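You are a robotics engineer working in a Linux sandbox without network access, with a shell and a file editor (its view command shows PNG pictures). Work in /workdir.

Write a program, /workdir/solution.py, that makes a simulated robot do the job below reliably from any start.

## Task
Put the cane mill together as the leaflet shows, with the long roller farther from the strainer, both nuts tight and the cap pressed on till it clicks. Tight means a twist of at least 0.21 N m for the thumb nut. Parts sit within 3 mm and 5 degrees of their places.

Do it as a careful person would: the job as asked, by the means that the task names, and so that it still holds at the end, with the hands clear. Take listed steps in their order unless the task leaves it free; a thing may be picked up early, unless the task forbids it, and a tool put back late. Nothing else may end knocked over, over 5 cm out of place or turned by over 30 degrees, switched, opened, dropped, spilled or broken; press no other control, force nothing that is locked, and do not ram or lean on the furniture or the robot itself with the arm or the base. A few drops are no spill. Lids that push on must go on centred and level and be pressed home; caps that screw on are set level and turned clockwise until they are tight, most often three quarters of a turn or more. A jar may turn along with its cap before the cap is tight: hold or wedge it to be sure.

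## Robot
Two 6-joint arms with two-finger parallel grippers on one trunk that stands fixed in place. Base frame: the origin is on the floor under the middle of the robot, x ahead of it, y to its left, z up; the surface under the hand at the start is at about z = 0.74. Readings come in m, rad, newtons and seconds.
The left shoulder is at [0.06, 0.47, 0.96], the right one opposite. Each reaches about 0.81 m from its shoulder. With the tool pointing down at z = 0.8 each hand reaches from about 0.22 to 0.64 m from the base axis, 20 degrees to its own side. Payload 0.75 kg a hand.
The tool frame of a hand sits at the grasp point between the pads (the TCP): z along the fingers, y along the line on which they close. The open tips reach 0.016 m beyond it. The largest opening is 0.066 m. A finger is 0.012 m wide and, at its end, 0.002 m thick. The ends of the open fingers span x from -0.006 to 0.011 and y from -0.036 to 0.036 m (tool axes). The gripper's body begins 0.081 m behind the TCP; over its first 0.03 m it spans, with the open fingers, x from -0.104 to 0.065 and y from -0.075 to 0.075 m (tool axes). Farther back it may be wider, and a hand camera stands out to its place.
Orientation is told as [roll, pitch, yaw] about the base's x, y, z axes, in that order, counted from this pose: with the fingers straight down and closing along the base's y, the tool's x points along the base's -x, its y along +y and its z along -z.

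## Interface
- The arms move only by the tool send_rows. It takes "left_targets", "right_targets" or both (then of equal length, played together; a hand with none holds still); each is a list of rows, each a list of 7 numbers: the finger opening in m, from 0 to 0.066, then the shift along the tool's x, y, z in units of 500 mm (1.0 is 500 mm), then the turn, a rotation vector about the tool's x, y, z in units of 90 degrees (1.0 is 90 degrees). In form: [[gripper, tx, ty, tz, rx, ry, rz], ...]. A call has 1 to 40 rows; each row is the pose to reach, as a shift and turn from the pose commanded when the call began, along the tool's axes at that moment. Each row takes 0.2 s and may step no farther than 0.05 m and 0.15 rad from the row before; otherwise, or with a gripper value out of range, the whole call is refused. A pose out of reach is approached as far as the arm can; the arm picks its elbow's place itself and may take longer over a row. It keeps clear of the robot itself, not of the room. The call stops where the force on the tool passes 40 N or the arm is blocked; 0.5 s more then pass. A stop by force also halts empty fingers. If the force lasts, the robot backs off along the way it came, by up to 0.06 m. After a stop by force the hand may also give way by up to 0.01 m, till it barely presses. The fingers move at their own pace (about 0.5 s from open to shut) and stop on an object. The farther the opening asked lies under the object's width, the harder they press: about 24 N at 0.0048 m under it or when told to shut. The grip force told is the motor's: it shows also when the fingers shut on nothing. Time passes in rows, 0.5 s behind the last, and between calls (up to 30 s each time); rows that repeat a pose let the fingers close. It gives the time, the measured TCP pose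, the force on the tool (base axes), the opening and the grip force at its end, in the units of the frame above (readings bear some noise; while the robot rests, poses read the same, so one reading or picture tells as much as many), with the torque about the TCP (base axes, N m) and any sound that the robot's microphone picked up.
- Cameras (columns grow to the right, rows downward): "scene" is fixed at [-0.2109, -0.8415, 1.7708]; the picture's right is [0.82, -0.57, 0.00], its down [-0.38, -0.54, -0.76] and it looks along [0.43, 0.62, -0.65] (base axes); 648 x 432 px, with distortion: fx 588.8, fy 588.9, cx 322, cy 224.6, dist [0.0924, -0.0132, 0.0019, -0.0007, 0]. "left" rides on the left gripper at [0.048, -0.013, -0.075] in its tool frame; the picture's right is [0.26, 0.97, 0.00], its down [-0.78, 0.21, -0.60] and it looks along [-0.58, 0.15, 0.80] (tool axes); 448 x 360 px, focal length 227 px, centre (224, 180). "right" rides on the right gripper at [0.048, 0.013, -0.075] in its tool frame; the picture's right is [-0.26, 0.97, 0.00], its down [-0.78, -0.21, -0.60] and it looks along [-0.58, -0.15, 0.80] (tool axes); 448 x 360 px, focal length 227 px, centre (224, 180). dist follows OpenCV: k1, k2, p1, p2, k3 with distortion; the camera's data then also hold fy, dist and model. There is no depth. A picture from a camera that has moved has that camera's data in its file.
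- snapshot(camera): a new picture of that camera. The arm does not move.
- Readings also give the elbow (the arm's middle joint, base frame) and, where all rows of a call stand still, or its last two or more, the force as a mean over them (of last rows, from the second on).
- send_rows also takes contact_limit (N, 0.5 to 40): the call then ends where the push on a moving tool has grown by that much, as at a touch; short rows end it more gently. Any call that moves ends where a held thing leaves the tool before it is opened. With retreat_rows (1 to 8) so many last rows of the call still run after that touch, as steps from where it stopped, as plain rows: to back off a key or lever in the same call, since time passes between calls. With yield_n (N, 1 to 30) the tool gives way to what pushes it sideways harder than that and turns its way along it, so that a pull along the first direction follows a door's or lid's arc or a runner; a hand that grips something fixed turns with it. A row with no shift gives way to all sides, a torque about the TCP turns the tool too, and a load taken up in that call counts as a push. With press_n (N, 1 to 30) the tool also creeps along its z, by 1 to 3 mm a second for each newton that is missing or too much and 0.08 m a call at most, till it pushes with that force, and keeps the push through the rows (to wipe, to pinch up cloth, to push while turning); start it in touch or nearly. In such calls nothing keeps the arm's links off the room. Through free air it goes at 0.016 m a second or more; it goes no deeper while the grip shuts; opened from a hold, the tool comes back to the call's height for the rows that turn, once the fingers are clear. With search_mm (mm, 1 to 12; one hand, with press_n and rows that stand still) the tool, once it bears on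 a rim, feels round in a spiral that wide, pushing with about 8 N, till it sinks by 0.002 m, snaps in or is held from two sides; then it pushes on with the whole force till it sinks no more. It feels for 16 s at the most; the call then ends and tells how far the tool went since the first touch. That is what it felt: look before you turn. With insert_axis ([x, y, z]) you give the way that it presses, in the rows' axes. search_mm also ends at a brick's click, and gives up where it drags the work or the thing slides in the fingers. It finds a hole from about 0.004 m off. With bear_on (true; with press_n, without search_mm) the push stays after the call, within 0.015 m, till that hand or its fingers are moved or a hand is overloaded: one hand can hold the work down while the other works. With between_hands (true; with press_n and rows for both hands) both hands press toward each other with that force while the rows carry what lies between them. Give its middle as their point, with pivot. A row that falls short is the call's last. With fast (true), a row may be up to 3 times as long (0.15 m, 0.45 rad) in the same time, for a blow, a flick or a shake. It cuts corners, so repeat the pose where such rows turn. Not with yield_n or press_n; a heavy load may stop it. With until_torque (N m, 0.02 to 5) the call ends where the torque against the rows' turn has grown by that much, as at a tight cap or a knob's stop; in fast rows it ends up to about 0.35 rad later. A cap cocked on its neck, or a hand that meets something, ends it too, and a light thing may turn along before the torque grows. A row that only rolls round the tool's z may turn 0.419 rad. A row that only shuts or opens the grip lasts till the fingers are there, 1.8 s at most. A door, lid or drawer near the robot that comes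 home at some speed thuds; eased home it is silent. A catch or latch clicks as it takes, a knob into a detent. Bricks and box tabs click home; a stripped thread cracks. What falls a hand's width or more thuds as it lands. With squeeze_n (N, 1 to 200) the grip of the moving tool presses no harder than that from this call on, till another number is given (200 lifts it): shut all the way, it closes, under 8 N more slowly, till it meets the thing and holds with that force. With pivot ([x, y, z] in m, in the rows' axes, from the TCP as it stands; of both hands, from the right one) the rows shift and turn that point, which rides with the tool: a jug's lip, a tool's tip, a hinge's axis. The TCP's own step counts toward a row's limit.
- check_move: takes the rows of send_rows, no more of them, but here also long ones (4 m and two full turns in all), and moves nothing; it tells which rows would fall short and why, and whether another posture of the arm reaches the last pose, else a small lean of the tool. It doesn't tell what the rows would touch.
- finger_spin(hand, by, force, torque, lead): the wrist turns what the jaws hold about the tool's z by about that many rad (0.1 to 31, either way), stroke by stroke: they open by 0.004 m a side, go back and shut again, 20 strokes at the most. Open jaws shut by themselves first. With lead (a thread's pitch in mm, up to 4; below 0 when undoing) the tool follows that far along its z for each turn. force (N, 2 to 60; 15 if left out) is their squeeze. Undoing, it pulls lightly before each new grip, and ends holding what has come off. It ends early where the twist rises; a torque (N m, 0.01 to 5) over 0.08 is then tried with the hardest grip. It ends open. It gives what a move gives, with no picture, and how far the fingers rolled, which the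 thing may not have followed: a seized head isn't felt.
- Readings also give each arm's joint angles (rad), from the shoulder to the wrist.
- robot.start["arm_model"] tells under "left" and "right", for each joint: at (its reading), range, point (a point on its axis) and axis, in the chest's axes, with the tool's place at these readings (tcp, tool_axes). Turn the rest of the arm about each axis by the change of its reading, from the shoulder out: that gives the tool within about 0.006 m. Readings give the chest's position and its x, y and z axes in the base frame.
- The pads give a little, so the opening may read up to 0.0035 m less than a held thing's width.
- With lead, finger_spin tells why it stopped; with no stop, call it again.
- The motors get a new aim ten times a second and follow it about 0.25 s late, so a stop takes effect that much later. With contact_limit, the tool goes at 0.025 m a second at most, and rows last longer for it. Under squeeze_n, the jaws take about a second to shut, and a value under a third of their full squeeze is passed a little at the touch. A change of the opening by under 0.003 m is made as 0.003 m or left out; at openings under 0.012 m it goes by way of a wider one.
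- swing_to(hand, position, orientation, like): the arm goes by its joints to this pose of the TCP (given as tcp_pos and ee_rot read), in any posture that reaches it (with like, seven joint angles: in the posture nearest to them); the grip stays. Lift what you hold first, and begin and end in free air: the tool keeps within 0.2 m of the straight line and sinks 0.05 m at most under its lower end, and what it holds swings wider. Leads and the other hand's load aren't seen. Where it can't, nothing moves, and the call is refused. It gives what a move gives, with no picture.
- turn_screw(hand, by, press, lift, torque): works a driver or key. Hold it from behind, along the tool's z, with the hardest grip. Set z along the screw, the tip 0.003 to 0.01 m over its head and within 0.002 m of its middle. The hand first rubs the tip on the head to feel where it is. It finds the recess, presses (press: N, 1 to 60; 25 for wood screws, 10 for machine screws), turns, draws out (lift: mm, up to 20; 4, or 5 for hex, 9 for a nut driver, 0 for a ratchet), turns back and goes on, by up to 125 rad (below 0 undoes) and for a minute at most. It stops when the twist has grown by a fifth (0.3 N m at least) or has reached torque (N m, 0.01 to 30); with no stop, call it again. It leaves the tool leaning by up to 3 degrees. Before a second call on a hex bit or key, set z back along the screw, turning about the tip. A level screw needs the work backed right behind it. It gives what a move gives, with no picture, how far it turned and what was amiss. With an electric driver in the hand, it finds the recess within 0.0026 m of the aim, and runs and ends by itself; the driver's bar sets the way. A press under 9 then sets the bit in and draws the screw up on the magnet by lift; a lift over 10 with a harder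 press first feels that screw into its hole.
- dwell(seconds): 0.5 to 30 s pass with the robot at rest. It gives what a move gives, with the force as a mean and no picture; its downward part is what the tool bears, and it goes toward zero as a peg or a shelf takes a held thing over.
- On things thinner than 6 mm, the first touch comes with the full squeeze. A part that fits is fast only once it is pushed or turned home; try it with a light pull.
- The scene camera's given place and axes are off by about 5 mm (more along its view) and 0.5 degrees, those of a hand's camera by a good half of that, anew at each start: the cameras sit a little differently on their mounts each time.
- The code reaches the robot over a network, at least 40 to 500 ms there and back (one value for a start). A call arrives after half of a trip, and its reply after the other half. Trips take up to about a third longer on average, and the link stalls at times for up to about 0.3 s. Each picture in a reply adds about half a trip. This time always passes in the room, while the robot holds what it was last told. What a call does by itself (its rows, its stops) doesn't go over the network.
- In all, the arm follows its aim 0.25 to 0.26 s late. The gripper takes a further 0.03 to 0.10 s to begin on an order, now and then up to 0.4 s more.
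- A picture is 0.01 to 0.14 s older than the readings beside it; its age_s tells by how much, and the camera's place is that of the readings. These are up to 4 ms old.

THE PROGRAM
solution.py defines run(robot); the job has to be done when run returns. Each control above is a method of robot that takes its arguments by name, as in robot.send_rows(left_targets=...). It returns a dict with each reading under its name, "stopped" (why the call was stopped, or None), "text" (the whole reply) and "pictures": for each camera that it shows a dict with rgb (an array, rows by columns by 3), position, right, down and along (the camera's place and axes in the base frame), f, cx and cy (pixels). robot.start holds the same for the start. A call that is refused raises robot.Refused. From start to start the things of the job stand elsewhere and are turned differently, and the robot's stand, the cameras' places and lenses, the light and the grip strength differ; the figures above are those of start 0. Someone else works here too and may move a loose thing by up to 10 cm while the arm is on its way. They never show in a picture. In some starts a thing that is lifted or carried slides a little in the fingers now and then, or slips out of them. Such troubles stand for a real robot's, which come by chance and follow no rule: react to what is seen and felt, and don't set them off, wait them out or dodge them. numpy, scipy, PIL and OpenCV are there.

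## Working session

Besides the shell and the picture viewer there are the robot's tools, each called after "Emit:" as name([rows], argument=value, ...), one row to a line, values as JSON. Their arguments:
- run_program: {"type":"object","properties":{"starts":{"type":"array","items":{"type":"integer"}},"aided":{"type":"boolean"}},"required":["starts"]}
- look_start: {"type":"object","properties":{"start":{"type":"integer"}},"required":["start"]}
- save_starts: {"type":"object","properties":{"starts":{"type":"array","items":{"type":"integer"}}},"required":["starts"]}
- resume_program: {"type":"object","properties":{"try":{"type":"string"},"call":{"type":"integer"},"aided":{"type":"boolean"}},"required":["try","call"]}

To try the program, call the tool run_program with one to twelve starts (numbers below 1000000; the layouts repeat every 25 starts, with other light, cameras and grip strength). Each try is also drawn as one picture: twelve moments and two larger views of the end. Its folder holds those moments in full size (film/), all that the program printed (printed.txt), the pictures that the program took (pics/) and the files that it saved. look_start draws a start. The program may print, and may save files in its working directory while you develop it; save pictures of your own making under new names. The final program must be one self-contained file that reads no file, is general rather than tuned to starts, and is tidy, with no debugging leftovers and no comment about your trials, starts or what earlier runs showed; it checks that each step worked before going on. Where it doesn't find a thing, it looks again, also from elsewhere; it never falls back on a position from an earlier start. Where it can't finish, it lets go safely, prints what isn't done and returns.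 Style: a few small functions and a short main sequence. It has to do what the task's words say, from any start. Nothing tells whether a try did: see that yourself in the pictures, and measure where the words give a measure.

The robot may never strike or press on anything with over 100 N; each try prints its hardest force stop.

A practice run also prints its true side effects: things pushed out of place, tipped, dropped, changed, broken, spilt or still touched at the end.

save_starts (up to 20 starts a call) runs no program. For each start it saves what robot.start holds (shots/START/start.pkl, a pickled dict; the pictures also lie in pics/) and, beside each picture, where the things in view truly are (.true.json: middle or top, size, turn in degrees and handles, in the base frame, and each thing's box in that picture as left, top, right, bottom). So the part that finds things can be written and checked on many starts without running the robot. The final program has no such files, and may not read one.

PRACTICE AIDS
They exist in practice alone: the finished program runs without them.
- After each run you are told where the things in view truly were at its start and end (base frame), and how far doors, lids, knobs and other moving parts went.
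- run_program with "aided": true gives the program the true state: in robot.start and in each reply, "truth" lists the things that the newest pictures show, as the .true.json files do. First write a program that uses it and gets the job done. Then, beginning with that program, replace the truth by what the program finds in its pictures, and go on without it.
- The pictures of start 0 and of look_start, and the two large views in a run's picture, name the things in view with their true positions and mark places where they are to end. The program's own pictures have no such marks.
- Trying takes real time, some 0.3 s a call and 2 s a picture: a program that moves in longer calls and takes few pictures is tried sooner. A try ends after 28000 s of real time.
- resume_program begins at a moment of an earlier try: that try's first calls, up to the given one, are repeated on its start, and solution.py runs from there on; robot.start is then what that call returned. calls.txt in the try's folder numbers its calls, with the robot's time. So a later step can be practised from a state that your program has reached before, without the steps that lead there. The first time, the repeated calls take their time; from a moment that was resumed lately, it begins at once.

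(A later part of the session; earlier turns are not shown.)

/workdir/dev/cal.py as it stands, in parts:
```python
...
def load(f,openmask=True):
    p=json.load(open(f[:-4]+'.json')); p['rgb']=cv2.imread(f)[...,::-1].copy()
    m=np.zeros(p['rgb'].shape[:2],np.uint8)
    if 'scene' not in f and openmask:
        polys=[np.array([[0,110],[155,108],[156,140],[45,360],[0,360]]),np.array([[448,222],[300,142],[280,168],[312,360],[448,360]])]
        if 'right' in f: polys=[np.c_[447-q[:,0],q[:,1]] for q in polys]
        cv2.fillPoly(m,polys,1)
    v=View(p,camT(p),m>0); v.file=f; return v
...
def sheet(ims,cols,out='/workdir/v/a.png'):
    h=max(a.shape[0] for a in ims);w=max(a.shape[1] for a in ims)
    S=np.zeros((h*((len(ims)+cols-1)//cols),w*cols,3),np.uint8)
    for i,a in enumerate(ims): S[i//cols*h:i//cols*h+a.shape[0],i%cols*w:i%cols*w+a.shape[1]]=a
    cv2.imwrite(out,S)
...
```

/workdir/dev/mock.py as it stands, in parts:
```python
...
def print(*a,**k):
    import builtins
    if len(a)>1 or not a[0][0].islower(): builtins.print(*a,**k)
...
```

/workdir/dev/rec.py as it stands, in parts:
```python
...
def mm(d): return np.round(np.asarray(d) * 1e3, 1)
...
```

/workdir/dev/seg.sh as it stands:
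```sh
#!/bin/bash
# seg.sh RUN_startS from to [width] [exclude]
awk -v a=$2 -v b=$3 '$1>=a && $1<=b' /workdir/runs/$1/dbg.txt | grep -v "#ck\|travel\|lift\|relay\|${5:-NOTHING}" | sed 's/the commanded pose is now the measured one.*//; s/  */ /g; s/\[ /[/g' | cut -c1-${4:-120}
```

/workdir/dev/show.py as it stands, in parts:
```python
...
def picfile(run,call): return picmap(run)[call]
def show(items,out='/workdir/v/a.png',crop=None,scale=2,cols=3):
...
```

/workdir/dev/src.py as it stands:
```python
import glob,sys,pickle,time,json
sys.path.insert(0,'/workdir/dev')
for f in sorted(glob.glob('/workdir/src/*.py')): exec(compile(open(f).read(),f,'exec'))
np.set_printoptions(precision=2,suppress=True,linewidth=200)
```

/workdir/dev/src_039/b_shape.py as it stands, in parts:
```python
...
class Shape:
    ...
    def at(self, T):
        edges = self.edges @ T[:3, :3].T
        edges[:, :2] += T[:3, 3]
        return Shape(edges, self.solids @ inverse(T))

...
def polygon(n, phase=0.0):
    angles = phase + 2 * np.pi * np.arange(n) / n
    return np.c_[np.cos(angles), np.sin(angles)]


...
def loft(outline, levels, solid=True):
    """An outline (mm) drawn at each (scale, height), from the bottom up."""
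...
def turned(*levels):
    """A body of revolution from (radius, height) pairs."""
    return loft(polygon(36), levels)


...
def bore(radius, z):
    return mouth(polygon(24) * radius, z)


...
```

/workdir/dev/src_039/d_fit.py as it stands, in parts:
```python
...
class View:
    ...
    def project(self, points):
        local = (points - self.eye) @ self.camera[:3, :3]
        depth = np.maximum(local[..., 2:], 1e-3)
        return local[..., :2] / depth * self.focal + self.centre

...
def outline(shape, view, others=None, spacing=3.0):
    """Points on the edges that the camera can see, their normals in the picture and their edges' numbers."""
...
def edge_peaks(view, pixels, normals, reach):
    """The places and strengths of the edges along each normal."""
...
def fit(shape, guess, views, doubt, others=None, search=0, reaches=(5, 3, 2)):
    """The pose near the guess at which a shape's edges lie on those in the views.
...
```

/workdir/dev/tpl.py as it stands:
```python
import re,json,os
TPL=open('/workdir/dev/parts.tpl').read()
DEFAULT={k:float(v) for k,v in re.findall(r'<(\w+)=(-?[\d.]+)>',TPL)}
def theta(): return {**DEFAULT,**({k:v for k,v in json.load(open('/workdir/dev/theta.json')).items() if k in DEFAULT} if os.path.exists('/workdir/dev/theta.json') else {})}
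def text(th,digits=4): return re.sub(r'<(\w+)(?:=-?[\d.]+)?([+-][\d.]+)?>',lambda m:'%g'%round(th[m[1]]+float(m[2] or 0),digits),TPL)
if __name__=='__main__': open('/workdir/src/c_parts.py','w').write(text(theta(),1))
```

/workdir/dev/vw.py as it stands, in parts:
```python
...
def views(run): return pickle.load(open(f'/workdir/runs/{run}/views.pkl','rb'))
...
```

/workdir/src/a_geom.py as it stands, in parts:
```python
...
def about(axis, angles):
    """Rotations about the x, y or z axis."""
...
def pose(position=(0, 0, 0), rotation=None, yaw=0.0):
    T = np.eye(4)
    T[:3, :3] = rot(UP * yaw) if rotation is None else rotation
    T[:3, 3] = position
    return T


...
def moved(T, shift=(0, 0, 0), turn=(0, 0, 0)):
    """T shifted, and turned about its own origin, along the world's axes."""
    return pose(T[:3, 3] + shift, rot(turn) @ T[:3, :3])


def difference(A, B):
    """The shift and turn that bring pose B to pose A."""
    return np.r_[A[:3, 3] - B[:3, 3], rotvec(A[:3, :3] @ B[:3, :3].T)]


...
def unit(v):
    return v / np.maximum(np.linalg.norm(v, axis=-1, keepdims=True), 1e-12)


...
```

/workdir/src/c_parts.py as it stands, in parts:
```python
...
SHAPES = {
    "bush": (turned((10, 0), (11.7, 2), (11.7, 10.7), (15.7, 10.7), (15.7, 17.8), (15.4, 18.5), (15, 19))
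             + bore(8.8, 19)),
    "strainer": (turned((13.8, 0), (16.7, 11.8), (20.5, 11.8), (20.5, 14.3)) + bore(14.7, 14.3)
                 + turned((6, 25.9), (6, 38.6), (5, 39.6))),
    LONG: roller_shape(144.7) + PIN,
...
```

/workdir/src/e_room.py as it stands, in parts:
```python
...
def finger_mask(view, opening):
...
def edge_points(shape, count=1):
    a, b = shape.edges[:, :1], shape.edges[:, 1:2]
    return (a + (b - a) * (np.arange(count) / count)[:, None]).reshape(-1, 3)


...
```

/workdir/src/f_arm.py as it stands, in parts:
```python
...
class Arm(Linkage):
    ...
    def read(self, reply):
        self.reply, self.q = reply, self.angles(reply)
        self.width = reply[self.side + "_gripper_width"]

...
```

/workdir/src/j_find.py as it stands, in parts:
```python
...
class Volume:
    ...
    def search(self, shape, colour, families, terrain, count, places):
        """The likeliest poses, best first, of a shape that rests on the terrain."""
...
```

```bash
cd /workdir && dev/seg.sh 041_start1 490 529 150; python dev/show.py 041_start1 534 hand
```

```text
493 centre [[-0.3, 0.6, 15.7], [0.1, 0.1, 14.3], [-0.4, -1.4, 14.2], [-0.8, 0.9, 16.6]] [5.2 -12.5 -9.6]
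493 TRUTH [0.525, 0.095, 0.911] 3.0 2 [0.903, 0.92]
496 sink 11.0 [[-0.0, 0.6, 14.6], [0.9, 0.8, 14.3], [1.0, 1.1, 14.3]] [13.4 -23. -17.9]
498 mill [0.5 0.3 -0.7] f 0.63 ERR [-1. -0.5 20.3 -3.3 0.9 -33.8]
501 centre [[-0.8, 0.7, 18.2], [-0.5, 1.3, 17.8], [0.3, 0.4, 16.4]] [7. -5.5 -42.6]
501 TRUTH [0.526, 0.094, 0.911] 1.0 2 [0.903, 0.92]
504 sink 11.0 [[0.7, 0.9, 14.2], [1.9, 0.8, 14.2], [2.3, 0.5, 14.2]] [0.8 -9.8 -42.3]
506 mill [0.3 0.1 -0.3] f 0.64 ERR [1. -0.4 14.6 -11.5 8.2 -41.6]
506 centre [] [-11.5 8.2 -41.6]
506 TRUTH [0.527, 0.094, 0.909] 1.0 0 [0.901, 0.917]
509 sink 11.0 [[1.7, -0.9, 14.0], [1.4, 0.3, 14.0], [2.2, 0.5, 13.8]] [2. -3.9 -65.1]
511 mill [0.1 0.3 -0.8] f 0.67 ERR [-0.9 -1.7 14.6 -16.9 14.7 -80. ]
513 centre [[-2.4, 2.3, 14.5], [-1.2, 0.6, 15.6]] [-6.6 -1.2 -83.9]
513 TRUTH [0.525, 0.095, 0.91] -1.0 1 [0.902, 0.919]
516 sink 11.0 [[-1.1, 1.4, 14.4], [-1.0, 2.3, 14.3], [-0.9, 2.2, 14.3]] [2. -5.1 -92. ]
518 mill [0.3 0.2 -0.5] f 0.67 ERR [-1.7 -0.4 14.4 -8.5 11.6 -108.9]
520 centre [[0.1, -2.9, 14.5], [0.5, -1.3, 15.4]] [-4.2 2. -120.2]
520 TRUTH [0.527, 0.092, 0.91] -3.0 1 [0.902, 0.918]
523 sink 11.0 [[1.5, 0.2, 13.9], [2.8, 0.2, 13.7], [2.5, 1.0, 13.9]] [4.5 -12.3 -116.4]
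525 mill [0.1 0.2 -0.7] f 0.67 ERR [0.4 -0.6 14.5 -15.5 15.8 -110.1]
529 centre [[0.8, -0.5, 15.7], [0.5, 1.7, 18.5], [-0.5, 1.0, 15.5], [0.4, 1.9, 15.7]] [-4.4 -0.7 -119. ]
529 TRUTH [0.527, 0.096, 0.91] -3.0 0 [0.902, 0.919]
041_start1 534 hand nut f 0.60
```

View /workdir/v/a.png

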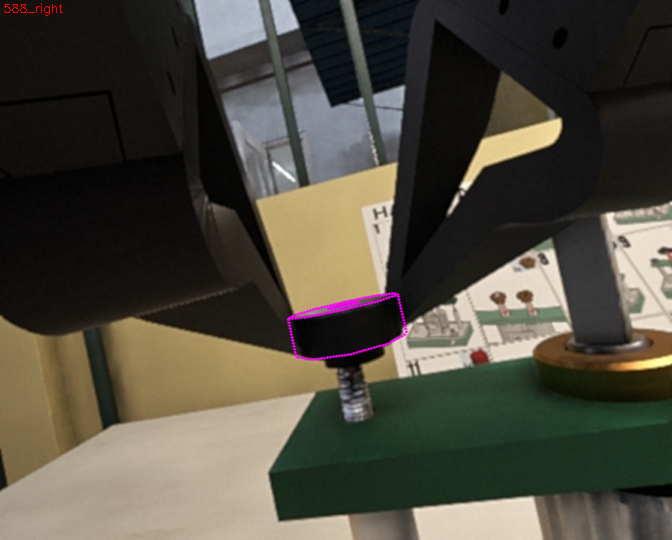

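```bash
cd /workdir && dev/seg.sh 041_start1 440 490 150 | tail -22; echo; grep -h "===== nut" runs/041_start*/dbg.txt | sed 's/  */ /g' | cut -c1-110 | head -50
```

```text
452 sink 39.0 [[1.9, 1.5, 40.0], [0.4, 1.5, 35.6]] [0.7 -4.2 -4.3]
453 hand [0.6 -0. -0.3 1.7 58.1 -1. ] f 0.68 w 30.8
454 sink 28.8 [[2.6, 2.5, 27.1]] [3.2 -0.7 106.6]
456 sink 21.9 [[2.6, 2.3, 23.4], [1.6, 0.7, 16.1]] [0.9 3.4 105.8]
457 sink 15.0 [[3.1, 2.2, 14.7]] [10.7 -2. 101.5]
459 stand over right 0.69 tilt 28
462 placed [-0.4 -1. 2.5 29.1 -54.9 4. ] f 0.59 0.68
462 TRUTH [0.52, -0.027, 0.887] -97.0 3 [0.876, 0.897]
467 lean 13 [-2.48, -2.2, 18.82] 
468 leant [-0.8 -0.8 -1.1] [-2.2 -0.2 -2.7]
471 placed [-0.1 -1. 0.8 8.8 -12. 6. ] f 0.63 0.69
471 TRUTH [0.52, -0.027, 0.885] -97.0 0 [0.876, 0.895]
471 ===== nut right seat score 0.99 w 30.0 from [579.8 -356.5 737.7] tilts [53, 53] t 1170.6
475 see [-1.6 -1.1 1.8 -4.2 -0.5 14.5] f 0.72
477 see [-0.2 -0.4 -0. -9. -2.7 -3.1] f 0.64
480 grasp err [-0.9 -0.4 -1. 8.3 5.2 -24.8]
480 TRUTH [0.581, -0.351, 0.748] -102.0 0 [0.74, 0.756]
483 hand [1.1 -0.7 -3.2 -5.4 21.2 8. ] f 0.60 w 28.1
483 goal merit 0.52
486 hand [0.8 -0.2 -1.2 1.7 13.2 -4.5] f 0.65 w 28.1
486 mill [1.6 -0.3 -0.8] f 0.63 ERR [-3.9 -5.6 49.8 -14.2 31.1 2.9]
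489 mill [0.8 0.3 -0.7] f 0.64 ERR [0.9 1.1 22.9 -11.2 -7.5 13.2]

471 ===== nut right seat score 0.99 w 30.0 from [ 579.8 -356.5 737.7] tilts [53, 53] t 1170.6
568 ===== nut left seat score 1.25 w 30.0 from [544.2 91.6 909.3] tilts [60, 90] t 1432.2
608 ===== nut left seat score 1.00 w 30.0 from [484. 53.6 782.6] tilts [35, 36] t 1533.5
718 ===== nut left RELAY score 0.78 w 30.0 from [410. 220.5 759.7] tilts [44, 30] t 1880.3
751 ===== nut left seat score 1.29 w 30.0 from [395.8 235.4 755.8] tilts [19, 70] t 1968.1
805 ===== nut right seat score 1.49 w 30.0 from [ 532.6 -100.6 889.8] tilts [27, 53] t 2113.7
808 ===== nut right seat score 1.33 w 30.0 from [ 542.9 -105.3 908. ] tilts [64, 90] t 2126.8
487 ===== nut left seat score 1.53 w 30.0 from [299.4 339.5 738.7] tilts [10, 10] t 1181.6
625 ===== nut right seat score 1.53 w 30.0 from [ 457.2 -304.6 739.4] tilts [20, 20] t 1411.2
415 ===== nut left seat score 1.41 w 30.0 from [454.2 469.7 737.6] tilts [10, 10] t 920.5
534 ===== nut right seat score 1.40 w 30.0 from [ 497.5 -164.7 738.4] tilts [15, 15] t 1004.0
432 ===== nut left seat score 1.35 w 30.0 from [270.5 326.2 737.6] tilts [20, 20] t 1211.8
553 ===== nut right seat score 1.48 w 30.0 from [ 287.9 -319.2 738.1] tilts [10, 10] t 1104.8
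513 ===== nut left seat score 1.43 w 30.0 from [355.1 399.9 737.7] tilts [10, 10] t 1142.1
603 ===== nut right seat score 1.30 w 30.0 from [ 581. -106.3 737.1] tilts [20, 20] t 1344.5
442 ===== nut left RELAY score 0.91 w 30.0 from [398.4 289.7 760.6] tilts [29, 45] t 1057.4
531 ===== nut right RELAY score 0.60 w 30.0 from [ 652.5 -121. 738.5] tilts [40, 40] t 1354.7
536 ===== nut right RELAY score 0.55 w 30.0 from [ 653.7 -120.5 760.2] tilts [45, 45] t 1466.9
651 ===== nut right RELAY score 0.82 w 30.0 from [ 400.4 -126.6 759.8] tilts [13, 45] t 1837.3
772 ===== nut left seat score 0.99 w 30.0 from [ 410.3 -135.6 760.5] tilts [44, 90] t 2134.3
883 ===== nut left seat score 1.10 w 30.0 from [ 410.4 -135.7 760.7] tilts [44, 90] t 2503.3
972 ===== nut left RELAY score 0.66 w 30.0 from [482.5 61.9 876. ] tilts [28, 30] t 2882.8
1038 ===== nut left seat score 1.50 w 30.0 from [415.5 272.5 760.8] tilts [53, 75] t 3063.8
779 ===== nut left seat score 1.37 w 30.0 from [338.2 453.1 737.1] tilts [10, 10] t 2040.0
870 ===== nut right seat score 1.28 w 30.0 from [ 419.6 -370.2 737.1] tilts [20, 20] t 1918.8
392 ===== nut left seat score 1.52 w 30.0 from [358.3 241.2 739.3] tilts [20, 20] t 935.8
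496 ===== nut right seat score 1.23 w 30.0 from [ 620.4 -126.1 737. ] tilts [28, 28] t 634.9
417 ===== nut left seat score 1.44 w 30.0 from [395.5 275.5 737.8] tilts [10, 10] t 978.8
538 ===== nut right RELAY score 0.74 w 30.0 from [ 475.9 -198.3 760.7] tilts [39, 45] t 1062.2
561 ===== nut right RELAY score 0.83 w 30.0 from [ 476.9 -197.4 759.9] tilts [46, 45] t 1480.6
648 ===== nut right seat score 1.59 w 30.0 from [ 481.3 -212.1 745.5] tilts [20, 20] t 1754.9
652 ===== nut right seat score 0.84 w 30.0 from [ 470.2 -203.2 759.9] tilts [53, 90] t 1776.9
655 ===== nut right seat score 1.64 w 30.0 from [ 477.8 -209.3 746.1] tilts [18, 20] t 1787.0
658 ===== nut right RELAY score 0.91 w 30.0 from [ 470.5 -203.9 762. ] tilts [27, 30] t 1797.1
816 ===== nut right seat score 1.81 w 30.0 from [ 483.1 -212.4 742.9] tilts [16, 28] t 2283.9
821 ===== nut right seat score 0.74 w 30.0 from [ 470.4 -204.7 756.4] tilts [49, 90] t 2307.6
824 ===== nut right seat score 1.82 w 30.0 from [ 478.9 -209.7 745.7] tilts [28, 15] t 2317.2
828 ===== nut right seat score 1.42 w 30.0 from [ 469.5 -202.7 759. ] tilts [46, 90] t 2337.8
832 ===== nut right seat score 1.82 w 30.0 from [ 479.4 -210.3 745.5] tilts [5, 41] t 2358.3
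```

```bash
cd /workdir && cat > dev/resid.py <<'E'
import re,sys,glob,numpy as np
rows=[]
num=lambda s:[float(x) for x in re.findall(r'-?\d+\.?\d*',s)]
for f in sorted(sum((glob.glob('runs/%s_start*/dbg.txt'%r) for r in sys.argv[1:]),[])):
    kind=None;err=None;first=False
    L=open(f).read().split('\n')
    for i,l in enumerate(L):
        if '=====' in l:
            m=re.search(r'===== (.*?) (left|right) (\w+) .* tilts \[(-?\d+), (-?\d+)\]',l); kind,side,tilt=m[1],m[2],int(m[5]);first=True;tot=np.zeros(3)
        if ' hand [' in l and kind: tot+=num(l.split('hand')[1])[:3]
        if 'ERR' in l: err=num(l.split('ERR')[1])[:3]
        if ' centre [' in l and first and 'TRUTH' in L[i+1]:
            v=num(l.split('centre')[1])[:-3]
            if v: err=v[-3:]
            c=np.array(num(L[i+1].split('TRUTH')[1])[:3])*1000
            if kind in('nut','bush','cap','gear'):
                ys=[92.1,-92.1] if kind=='nut' else [27,-27]
                dx=(c[0]-420+25)%50-25; dy=min(((c[1]-y+25)%50-25 for y in ys),key=abs)
                d=np.array([dx,dy])-err[:2]; o=c[:2]-[60,470*(1 if side=='left' else -1)]; o/=np.linalg.norm(o)
                rows.append((kind,tilt,round(d@o,1),round(d@[-o[1],o[0]],1),f[5:-8],l.split()[0],tot.round(1)))
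            first=False
for k in('nut','cap','bush','gear'):
    R=sorted([r for r in rows if r[0]==k],key=lambda r:r[1])
    if k in('nut','cap'):
        for r in R: print(*r)
    else:
        for lo,hi in((0,12),(12,25),(25,38),(38,48),(48,91)):
            a=np.array([r[2:4] for r in R if lo<=r[1]<hi])
            if len(a): print(k,lo,hi,len(a),a.mean(0).round(1),a.std(0).round(1),np.abs(a).max(0))
E
python dev/resid.py 039 041; sed -n 1,200p src/d_fit.py | sed -n '/^def fit/,/^def /p'
```

```text
nut 10 -1.1 -0.3 039_start0 777 [ 0.8  1.  -0.5]
nut 10 0.1 -1.4 041_start10 510 [-1.1  0.8 -0.1]
nut 10 -1.6 0.5 041_start14 435 [0.4 1.2 0.3]
nut 10 -1.2 0.3 041_start15 573 [0. 0. 0.]
nut 10 1.8 -1.6 041_start17 531 [-1.6  0.5  0.6]
nut 10 0.5 -1.2 041_start22 799 [-1.8  0.3  0.3]
nut 10 0.2 -0.2 041_start8 435 [ 0.1  2.3 -0.9]
nut 15 -0.7 1.1 041_start14 554 [-1.3 -0.1  0.2]
nut 20 1.4 0.9 041_start10 645 [-0.1  0.8 -1. ]
nut 20 -0.2 -0.6 041_start15 452 [ 2.3 -0.1 -0.5]
nut 20 0.4 -0.1 041_start17 620 [ 0.4  1.3 -1.1]
nut 20 -1.1 -1.2 041_start22 892 [-1.4  0.   0.3]
nut 20 -0.5 -0.8 041_start7 410 [0. 0. 0.]
nut 28 -0.5 0.4 041_start7 517 [0. 0. 0.]
nut 36 0.1 0.8 041_start1 626 [0. 0. 0.]
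nut 41 0.3 0.3 041_start8 848 [ 5.1  0.5 -5.9]
nut 53 -4.3 1.5 039_start21 943 [ 2.6 -0.9 -5.1]
nut 53 5.2 -3.2 041_start1 493 [ 1.9 -0.9 -4.4]
nut 70 3.8 1.4 041_start1 769 [ 0.8  0.  -3.3]
nut 90 -2.0 -1.1 041_start1 588 [0. 0. 0.]
nut 90 -1.0 0.0 041_start1 827 [ 0.5 -1.7 -0.2]
cap 20 -0.9 1.1 041_start15 865 [0.9 1.1 0.1]
cap 20 -0.6 -0.2 041_start7 985 [-0.4 -1.5  1.8]
cap 28 -2.6 -1.0 041_start17 871 [-0.9 -0.1  0.8]
cap 41 -1.1 1.5 041_start8 1076 [0. 0. 0.]
bush 0 12 11 [ 0.2 -0.1] [0.7 0.7] [1.7 1.7]
bush 12 25 20 [0.3 0.1] [0.8 0.6] [2.2 1.3]
bush 25 38 36 [ 0.1 -0.2] [1.2 0.7] [4.5 2.5]
bush 38 48 5 [ 0.2 -0.8] [0.3 1.4] [0.8 3.6]
bush 48 91 2 [-0.8  0.8] [1.4 0.4] [2.2 1.2]
gear 0 12 3 [-0.1  0.2] [0.9 0.1] [1.3 0.3]
gear 12 25 1 [-0.6  1.7] [0. 0.] [0.6 1.7]
gear 25 38 8 [-0.4  0.6] [0.8 0.8] [1.5 1.8]
gear 38 48 5 [-0.   0.9] [0.8 1. ] [1.4 2. ]
gear 48 91 1 [-1.2  0.3] [0. 0.] [1.2 0.3]
def fit(shape, guess, views, doubt, others=None, search=0, reaches=(5, 3, 2)):
    """The pose near the guess at which a shape's edges lie on those in the views.

    doubt holds the guess's standard errors (shift, turn), or their covariance. Also gives the
    share of the outline that was found and the number of outline points in sight.
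    """
    doubt = np.asarray(doubt, float)
    prior = np.linalg.inv(doubt if doubt.ndim == 2 else np.diag(doubt ** 2))
    T, found, count = guess, 0.0, 0
    for reach in reaches:
        rows = []
        for view in views:
            points, normals, _ = outline(shape.at(T), view, others)
            if len(points) >= 8:
                pixels = view.project(points)
                shift = best_shift(view, pixels, normals, search) if search else np.zeros(2)
                places, weights = edge_peaks(view, pixels + shift, normals, reach)
                J = np.einsum("ni,nij->nj", normals, pixel_jacobian(view, points, T[:3, 3]))
                rows.append((J, places + (normals @ shift)[:, None], weights, normals @ shift))
        if not rows:
            return T, 0.0, 0
        J, places, weights, expected = (np.concatenate(column) for column in zip(*rows))
        index, offset = np.arange(len(J)), difference(guess, T)
        for width in np.geomspace(0.7 * reach, max(0.2 * reach, 0.7), 6):
            likely = weights * np.exp(-0.5 * ((places - expected[:, None]) / width) ** 2)
            best = likely.argmax(1)
            weighted = J.T * likely[index, best] * 0.5
            step = np.linalg.solve(weighted @ J + prior, weighted @ places[index, best] + prior @ offset)
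            expected = J @ step
        T, search = moved(T, step[:3], step[3:]), 0
        found, count = np.mean(np.max(weights * (np.abs(places - expected[:, None]) < 1.0), 1)), len(J)
    return T, found, count
```

```bash
cd /workdir && cat dev/show.py; sed -n '/^def outline/,/^def /p' src/*.py | head -50; sed -n '/^def loft/,/^def pair/p' src/b_shape.py | head -70
```

```text
# python dev/show.py RUN_startS CALL[,CALL..] [what] : overlays of the noted fits
import sys,pickle,glob
exec(open('/workdir/dev/src.py').read())
exec(open('/workdir/dev/cal.py').read().split("from scipy.optimize import least_squares")[1])
import json
@functools.cache
def picmap(run):
    import os
    L=pickle.load(open(f'/workdir/runs/{run}/log.pkl','rb')); calls=[n for n,l in enumerate(L) if l[0]=='snapshot']
    files=sorted(glob.glob(f'/workdir/runs/{run}/pics/*.png'),key=lambda f:int(os.path.basename(f).split('_')[0]))
    first=int(open(f'/workdir/runs/{run}/first.txt').read()) if os.path.exists(f'/workdir/runs/{run}/first.txt') else 0
    return dict(zip([c+first for c in calls],files[-len(calls):]))
def picfile(run,call): return picmap(run)[call]
def show(items,out='/workdir/v/a.png',crop=None,scale=2,cols=3):
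    ims=[]
    for run,call,what in items:
        V=[v for v in pickle.load(open(f'/workdir/runs/{run}/views.pkl','rb')) if v['call']==call and (not what or v['what'] in what.split('+'))]
        v=load(picfile(run,call),False)
        a=None
        for n in V:
            v.camera=n['camera']
            S=sum((SHAPES[k].at(T) for k,T in n['placed']),BASE).at(n['T']) if n['kind']=='base' else SHAPES[n['kind']].at(n['T'])
            b=draw(v,[S],scale,crop); a=b if a is None or crop else np.where((b==(255,0,255)).all(-1,keepdims=True),b,a)
            print(run,call,n['what'],n['kind'],'f %.2f'%n['f'])
        ims.append(a)
    sheet(ims,min(cols,len(ims)),out)
if __name__=='__main__':
    crop=int(sys.argv[4]) if len(sys.argv)>4 else None
    show([(sys.argv[1],int(c),sys.argv[3] if len(sys.argv)>3 else '') for c in sys.argv[2].split(',')],crop=crop,scale=3 if crop else 1.5)
def outline(shape, view, others=None, spacing=3.0):
    """Points on the edges that the camera can see, their normals in the picture and their edges' numbers."""
    a, b, first, second = shape.edges.transpose(1, 0, 2)
    sight = view.eye - (a + b) / 2
    front = [np.sum(n * sight, 1) > 0 for n in (first, second)]
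    sharp = np.sum(first * second, 1) < 0.75
    ahead = np.maximum((a - view.eye) @ view.camera[:3, 2], (b - view.eye) @ view.camera[:3, 2]) > 0.03
    drawn = np.flatnonzero(ahead & ((front[0] != front[1]) | (sharp & front[0])))
    lengths = np.minimum(np.linalg.norm(view.project(b[drawn]) - view.project(a[drawn]), axis=1), 600)
    ends = np.cumsum(lengths)
    marks = np.arange(spacing / 2, ends[-1] if len(ends) else 0, spacing)
    which = np.searchsorted(ends, marks)
    edge = drawn[which]
    points = b[edge] + (a[edge] - b[edge]) * ((ends[which] - marks) / lengths[which])[:, None]
    keep = view.shows(view.project(points)) & ((points - view.eye) @ view.camera[:3, 2] > 0.03)
    points, edge = points[keep], edge[keep]
    keep = ~hidden(shape.solids if others is None else np.r_[shape.solids, others.solids], view.eye, points)
    points, edge = points[keep], edge[keep]
    step = unit(view.project(points + 1e-4 * unit(b[edge] - a[edge])) - view.project(points))
    return points, step[:, ::-1] * [1, -1], edge


def edge_peaks(view, pixels, normals, reach):
def loft(outline, levels, solid=True):
    """An outline (mm) drawn at each (scale, height), from the bottom up."""
    rings, sides = faces(outline, levels)
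    lid = np.tile(UP, (1, len(outline), 1))
    normals = np.r_[-lid, sides, lid]
    around = np.stack([rings, np.roll(rings, -1, 1), normals[:-1], normals[1:]], 2)
    upward = np.stack([rings[:-1], rings[1:], np.roll(sides, 1, 1), sides], 2)
    shape = Shape(np.r_[around.reshape(-1, 4, 3), upward.reshape(-1, 4, 3)])
    if solid:
        rings, sides = faces(outline[::max(1, len(outline) // 12)], levels)
        for low, high, side in zip(rings[:-1], rings[1:], sides):
            if high[0, 2] > low[0, 2]:
                planes = np.r_[np.c_[side, -np.sum(side * low, 1)], [[0, 0, -1, low[0, 2]], [0, 0, 1, -high[0, 2]]]]
                shape += Shape(solids=np.resize(planes, (1, Shape.PLANES, 4)))
    return shape


def turned(*levels):
    """A body of revolution from (radius, height) pairs."""
    return loft(polygon(36), levels)


def block(x0, x1, y0, y1, z0, z1):
    return loft(rectangle(x0, x1, y0, y1), [(1, z0), (1, z1)])


def mouth(outline, z):
    """The rim of a hole in a face that looks up."""
    ring = np.c_[outline, np.full(len(outline), z)] * MM
    up = np.tile(UP, (len(ring), 1))
    return Shape(np.stack([ring, np.roll(ring, -1, 0), up, -up], 1))


def bore(radius, z):
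    return mouth(polygon(24) * radius, z)


def hidden(solids, eye, points, margin=0.0007):
    """Whether a solid stands between the eye and each point."""
    covered = np.zeros(len(points), bool)
    rays = (points - eye).astype(np.float32)
    end = 1 - margin / np.linalg.norm(rays, axis=1)
    for planes in solids.astype(np.float32):
        gap = (planes[:, :3] @ eye.astype(np.float32) + planes[:, 3] + 0.0002)[:, None]
        rate = planes[:, :3] @ rays.T
        with np.errstate(divide="ignore", invalid="ignore"):
            t = -gap / rate
        enter = np.where(rate < 0, t, 0).max(0)
        leave = np.minimum(np.where(rate >= 0, t, 1).min(0), end)
        covered |= enter < leave
    return covered
```

```bash
cd /workdir && cat > dev/zoom.py <<'E'
exec(open('/workdir/dev/show.py').read().split("if __name__")[0])
def noted(run,call,what):
    n=[v for v in pickle.load(open(f'/workdir/runs/{run}/views.pkl','rb')) if v['call']==call and v['what']==what][0]
    v=load(picfile(run,call),False); v.camera=n['camera']; v.mask=finger_mask(v,n['width']); return n,v
def zoom(run,call,v,shape,half=50,scale=4,gamma=0.5,others=None):
    im=np.array(Image.open(picfile(run,call)).convert('RGB')); im=(255*(im/255.)**gamma).astype(np.uint8)
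    px=v.project(outline(shape,v,others,1.5)[0]); c=v.project(edge_points(shape)).mean(0); x0,y0=np.clip(np.rint(c-half),0,[448-2*half,360-2*half]).astype(int)
    a=cv2.resize(im[y0:y0+2*half,x0:x0+2*half],None,fx=scale,fy=scale,interpolation=cv2.INTER_CUBIC)
    for p in (px-[x0,y0]+.5)*scale-.5: cv2.circle(a,tuple(int(round(x)) for x in p),1,(255,0,255),-1)
    return a
E
cat > dev/t.py <<'E'
exec(open('/workdir/dev/zoom.py').read())
from PIL import Image
ims=[]
for run,call,what,back in (('041_start1',534,'hand',0),('041_start1',534,'hand',.006),('041_start1',486,'hand',.005),('041_start7',517,None,0),('041_start14',435,None,0),('041_start8',848,None,0)):
    if what is None:
        V=[v for v in pickle.load(open(f'/workdir/runs/{run}/views.pkl','rb')) if v['call']<=call and v['what']=='hand']; call,what=V[-1]['call'],'hand'
    n,v=noted(run,call,what); T=n['T']; T=moved(T,unit(T[:3,3]-v.eye)*back)
    ims.append(zoom(run,call,v,SHAPES['nut'].at(T)))
sheet(ims,3,'/workdir/v/a.png')
E
python dev/t.py
```

```text
(no output)
```

View /workdir/v/a.png

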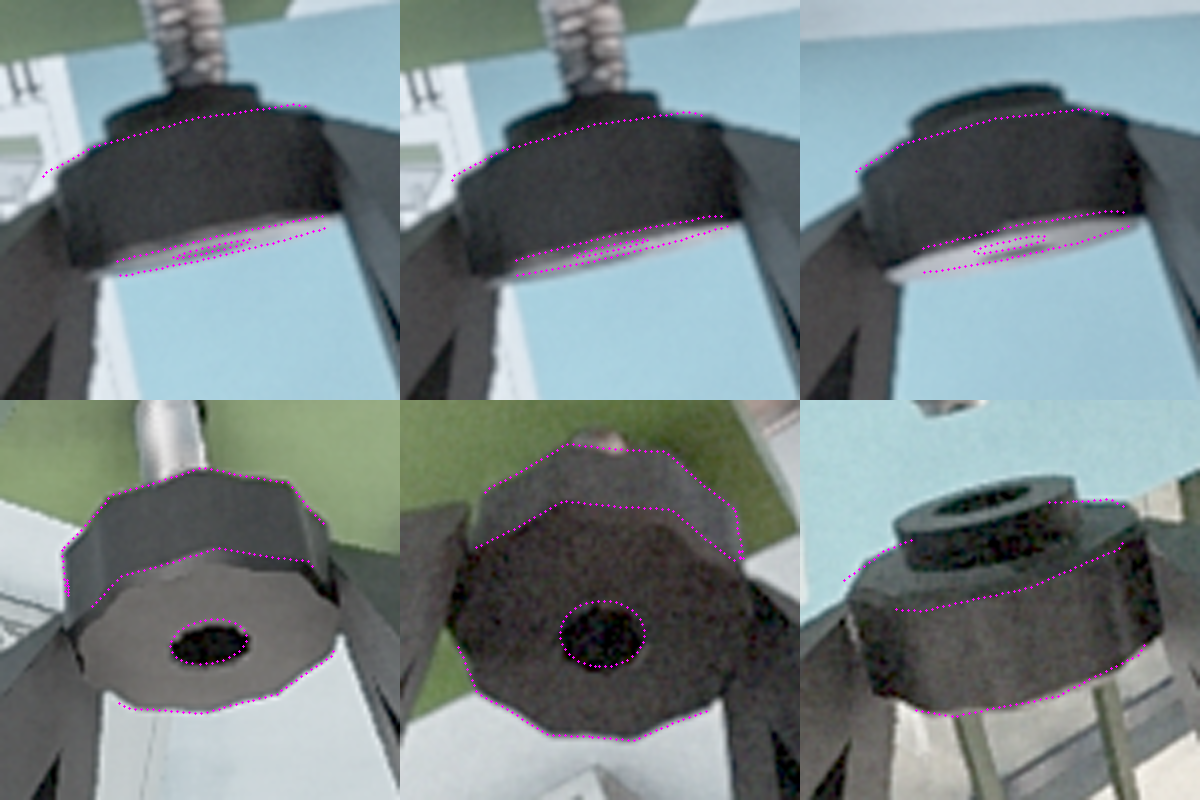

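```bash
cd /workdir && python - <<'E'
import json,glob
d=json.load(open(glob.glob('shots/3/pics/*scene*.true.json')[0]))
for t in (d if isinstance(d,list) else d.get('things',d)):
    print({k:v for k,v in t.items() if k in('name','size','foot_top_z')})
E
sed -n 1,60p dev/gba.py | cut -c1-170; sed -n '/^def edge_peaks/,/^def best_shift/p' src/d_fit.py
```

```text
{'name': 'bronze bush', 'size': [0.032, 0.032, 0.019], 'foot_top_z': [0.74, 0.759]}
{'name': 'bronze bush', 'size': [0.032, 0.032, 0.019], 'foot_top_z': [0.74, 0.759]}
{'name': 'bronze bush', 'size': [0.032, 0.032, 0.019], 'foot_top_z': [0.74, 0.759]}
{'name': 'bronze bush', 'size': [0.032, 0.032, 0.019], 'foot_top_z': [0.74, 0.759]}
{'name': 'juice strainer', 'size': [0.041, 0.041, 0.04], 'foot_top_z': [0.74, 0.78]}
{'name': 'feed guide', 'size': [0.074, 0.03, 0.08], 'foot_top_z': [0.74, 0.82]}
{'name': 'long roller', 'size': [0.048, 0.048, 0.155], 'foot_top_z': [0.74, 0.895]}
{'name': 'mill gear', 'size': [0.061, 0.061, 0.022], 'foot_top_z': [0.74, 0.762]}
{'name': 'short roller', 'size': [0.048, 0.048, 0.128], 'foot_top_z': [0.74, 0.867]}
{'name': 'mill gear', 'size': [0.061, 0.061, 0.022], 'foot_top_z': [0.74, 0.762]}
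{'name': 'mill bridge', 'size': [0.22, 0.048, 0.011], 'foot_top_z': [0.74, 0.751]}
{'name': 'mill crank', 'size': [0.132, 0.027, 0.058], 'foot_top_z': [0.74, 0.798]}
{'name': 'thumb nut', 'size': [0.031, 0.031, 0.016], 'foot_top_z': [0.74, 0.756]}
{'name': 'thumb nut', 'size': [0.031, 0.031, 0.016], 'foot_top_z': [0.74, 0.756]}
{'name': 'shaft cap', 'size': [0.025, 0.025, 0.017], 'foot_top_z': [0.74, 0.757]}
{'name': 'cane mill base', 'size': [0.232, 0.156, 0.161], 'foot_top_z': [0.74, 0.901]}
exec(open('/workdir/dev/vw.py').read().split("if __name__")[0]); exec(open('/workdir/dev/world.py').read())
import tpl,os,re
np.set_printoptions(precision=1)
def make(th):
    g=dict(globals()); exec(tpl.text(th),g); return {**g['SHAPES'],'base':g['BASE'],'fingers':finger_edges(OPEN)}
th=tpl.theta(); keys=[k for k in th if k not in ('cz0',)]; th0=dict(tpl.DEFAULT)
RUNS=sys.argv[2:]; arms={}; shots=[]; objs={}
for run in RUNS:
    s=int(run.split('start')[1]); L=pickle.load(open(f'/workdir/runs/{run}/log.pkl','rb'))
    sp=f'/workdir/shots/{s}/start.pkl'; st=pickle.load(open(sp,'rb'))
    for h in('left','right'):
        if (s,h) not in arms:
            K=arms[s,h]=Linkage(st,h); find_mount(K,[st['pictures'][h]]); K.mount0=K.mount; K.sight=[]
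    files=[f for f in sorted(glob.glob(f'/workdir/runs/{run}/pics/*.png')) if not os.path.basename(f).startswith('000')]
    VS=views(run) if os.path.exists(f'/workdir/runs/{run}/views.pkl') else []; last=L[0][2]; k=0
    for i,(n,kw,r) in enumerate(L):
        if 'left_tcp_pos' in r: last=r
        if n!='snapshot': continue
        f=files[k]; k+=1; h=kw['camera']
        if h=='scene' or not r.get('truth'): continue
        K=arms[s,h]; p=json.load(open(f[:-4]+'.json')); p['rgb']=cv2.imread(f)[...,::-1].copy()
        q=K.backward(camera_pose(p)@inverse(K.given_mount))
        if not np.abs(q-np.array(last[h+'_joint angles'])[JOINTS]*K.signs).max()<.06: continue
        v=View(p,K.mount); v.mask=finger_mask(v,last[h+'_gripper_width']); v.file=f
        held=[d for d in VS if d['call']==i and d['what']=='hand']; items=[]
        mill,parts,_=from_truth(r['truth'])
        if mill is not None: items.append(('base',mill))
        for kind,T,t in parts:
            if held and kind==held[0]['kind'] and np.linalg.norm(T[:3,3]-K.forward(q)[:3,3])<.12: continue
            if t['tilt']==0 and T[2,3]==TABLE_Z: items.append((kind,T))
            else: items.append(('?'+kind,T))
        names=[]
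        for kind,T in items:
            name=(s,kind,*np.round(T[:3,3],4),round(yaw_of(T),2)); objs.setdefault(name,[T,T]); names.append(name)
        shots.append(dict(arm=(s,h),q=q,v=v,names=names,held=[(d['kind'],d['T']) for d in held if d['f']>.5],blind=[(d['kind'],d['T']) for d in held],off=np.zeros(6),run=
print(len(shots),'shots',len(objs),'objects')
cache='/workdir/dev/gba_state.pkl'; old=pickle.load(open(cache,'rb')) if os.path.exists(cache) else {}
S=make(th)
for s in {a[0] for a in arms}:
    pairs=[arms[s,'left'],arms[s,'right']]
    if (s,'left') in old:
        for K in pairs: K.errors,K.mount=old[s,K.side]
        continue
    for rd in range(3):
        sight=[]
        for sh in [x for x in shots if x['arm'][0]==s and not x['blind'] and x['names'] and x['names'][0][1]=='base'][:60]:
            K=arms[sh['arm']]; v=sh['v']; v.camera=K.true_pose(sh['q'])@K.mount; M=objs[sh['names'][0]][0]
            if rd==0: T,f,c=max([fit(BASE,moved(M,turn=v.camera[:3,2]*a),[v],[.015]*3+[.04]*3,search=28,reaches=(8,6,4,2)) for a in(-.06,0,.06)],key=lambda t:t[1])
            else: T,f,c=fit(BASE,M,[v],[.005]*3+[.015]*3)
            if c>300 and f>.45: sight.append((K,sh['q'],inverse(v.camera)@T))
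        M2=calibrate(pairs,sight,M)
    for sh in shots:
        if sh['arm'][0]==s: sh['fix']=M2@inverse(M)
A={a:len(keys)+16*i for i,a in enumerate(arms)}; n0=len(keys)+16*len(arms); O={o:n0+3*i for i,o in enumerate(x for x in objs if x[1][0]!='?')}; N=n0+3*len(O)
for it in range(int(sys.argv[1])):
    t0=time.time(); S=make(th); dS={k:[] for k in S}
    for j,k in enumerate(keys):
        S2=make({**th,k:th[k]+.05})
        for name in S:
            d=(S2[name].edges[:,:2]-S[name].edges[:,:2])/.05
def edge_peaks(view, pixels, normals, reach):
    """The places and strengths of the edges along each normal."""
    steps = np.arange(-reach - 1, reach + 1.1, 0.5)
    rows = pixels[:, None] + normals[:, None] * steps[:, None]
    strength = view.contrast(rows, normals)
    left, mid, right = strength[:, :-2], strength[:, 1:-1], strength[:, 2:]
    peak = (mid > left) & (mid >= right) & (mid > 0.012) & view.shows(rows[:, 1:-1], 1)
    places = steps[1:-1] + 0.25 * (left - right) / np.minimum(left - 2 * mid + right, -1e-9)
    return np.where(peak, places, 0), np.where(peak, mid / (mid + 0.04), 0)


def best_shift(view, pixels, normals, reach):
```

```bash
cd /workdir && nproc && cat > dev/t.py <<'E'
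exec(open('/workdir/dev/zoom.py').read())
from PIL import Image
def nut(R,z0,cr,cz,rh,rb,H=16):
    s=1-cr/R
    return loft(polygon(10,np.pi/10)*R,[(s,z0),(1,z0+cz),(1,H-cz),(s,H)])+turned((rh,0),(rh,z0))+bore(rb,H)+bore(rb,0).at(pose(rotation=about(0,np.pi)))
items=[]
for run in sorted(glob.glob('runs/041_start*'))+['runs/039_start21']:
    run=run[5:]; last=None
    for n in pickle.load(open(f'/workdir/runs/{run}/views.pkl','rb')):
        if n['what']=='hand' and n['kind']=='nut' and n['f']>.55:
            if last is None or n['call']-last[0]>30 or n['call']-last[1]<4: items.append((run,n['call'])); last=(n['call'],n['call'] if last is None or n['call']-last[0]>30 else -99)
            else: last=(n['call'],-99)
print(len(items))
data=[noted(r,c,'hand') for r,c in items]
def score(S,v,T):
    p,nn,_=outline(S.at(T),v); pl,w=edge_peaks(v,v.project(p),nn,2); return np.mean(np.max(w*np.exp(-.5*(pl/.6)**2),1))
th=dict(R=15.5,z0=5,cr=1,cz=1,rh=8.5,rb=4.2)
S=nut(**th); D=[.002,.002,.002,.05,.05,.05]
Ts=[max((fit(S,n['T']@pose(yaw=np.radians(a)),[v],D,search=3,reaches=(4,3,2)) for a in (0,9,18,27)),key=lambda r:r[1])[0] for n,v in data]
def total(th):
    S=nut(**th); R=[fit(S,T,[v],D,reaches=(2,2))[0] for T,(n,v) in zip(Ts,data)]
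    return np.mean([score(S,v,T) for T,(n,v) in zip(R,data)]),R
best,Ts=total(th); print(best, 'old',np.mean([score(SHAPES['nut'],v,n['T']) for n,v in data]))
for step in (.4,.3,.2,.1):
    for k in ('z0','cr','cz','rh','rb','R'):
        for d in (step,-step):
            t2={**th,k:th[k]+d}; s,R=total(t2)
            if s>best: best,th,Ts=s,t2,R; break
    print(step,round(best,3),{k:round(x,2) for k,x in th.items()})
S=nut(**th); pick=np.linspace(0,len(data)-1,12).astype(int)
sheet([zoom(*items[i],data[i][1],S.at(Ts[i]),scale=3) for i in pick],4,'/workdir/v/a.png')
for i in pick: print(items[i],mm(difference(Ts[i],data[i][0]['T'])[:3]) if 'mm' in globals() else (difference(Ts[i],data[i][0]['T'])[:3]*1000).round(1))
E
time python dev/t.py; grep -n "^def polygon" -A4 src/*.py
```

```text
2
38
0.5426592672104732 old 0.5821894567554037
0.4 0.592 {'R': 15.5, 'z0': 4.6, 'cr': 1.4, 'cz': 0.6, 'rh': 8.9, 'rb': 4.2}
0.3 0.6 {'R': 15.2, 'z0': 4.6, 'cr': 1.1, 'cz': 0.9, 'rh': 8.6, 'rb': 4.2}
0.2 0.611 {'R': 15.2, 'z0': 4.4, 'cr': 1.1, 'cz': 0.9, 'rh': 8.8, 'rb': 4.2}
0.1 0.615 {'R': 15.2, 'z0': 4.3, 'cr': 1.1, 'cz': 0.9, 'rh': 8.8, 'rb': 4.2}
('041_start1', 483) [-2.1 -0.7  3.6]
('041_start1', 819) [-0.3 -0.4 -0.9]
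('041_start10', 638) [-1.1 -0.   0.4]
('041_start14', 545) [ 0.6  0.  -1.6]
('041_start15', 564) [ 0.3  0.1 -1.6]
('041_start17', 528) [ 0.4 -0.2 -1.7]
('041_start20', 545) [-0.5  0.7 -1.2]
('041_start22', 790) [ 0.4 -0.2 -1.8]
('041_start7', 403) [ 0.3 -0.4 -1.8]
('041_start8', 427) [-0.5 -0.  -0.7]
('041_start8', 845) [-1.   0.3 -0.2]
('039_start21', 936) [-1.7 -0.2  2.8]
src/b_shape.py:27:def polygon(n, phase=0.0):
src/b_shape.py-28-    angles = phase + 2 * np.pi * np.arange(n) / n
src/b_shape.py-29-    return np.c_[np.cos(angles), np.sin(angles)]
src/b_shape.py-30-
src/b_shape.py-31-
real	0m8.609s
user	0m8.324s
sys	0m0.215s
```

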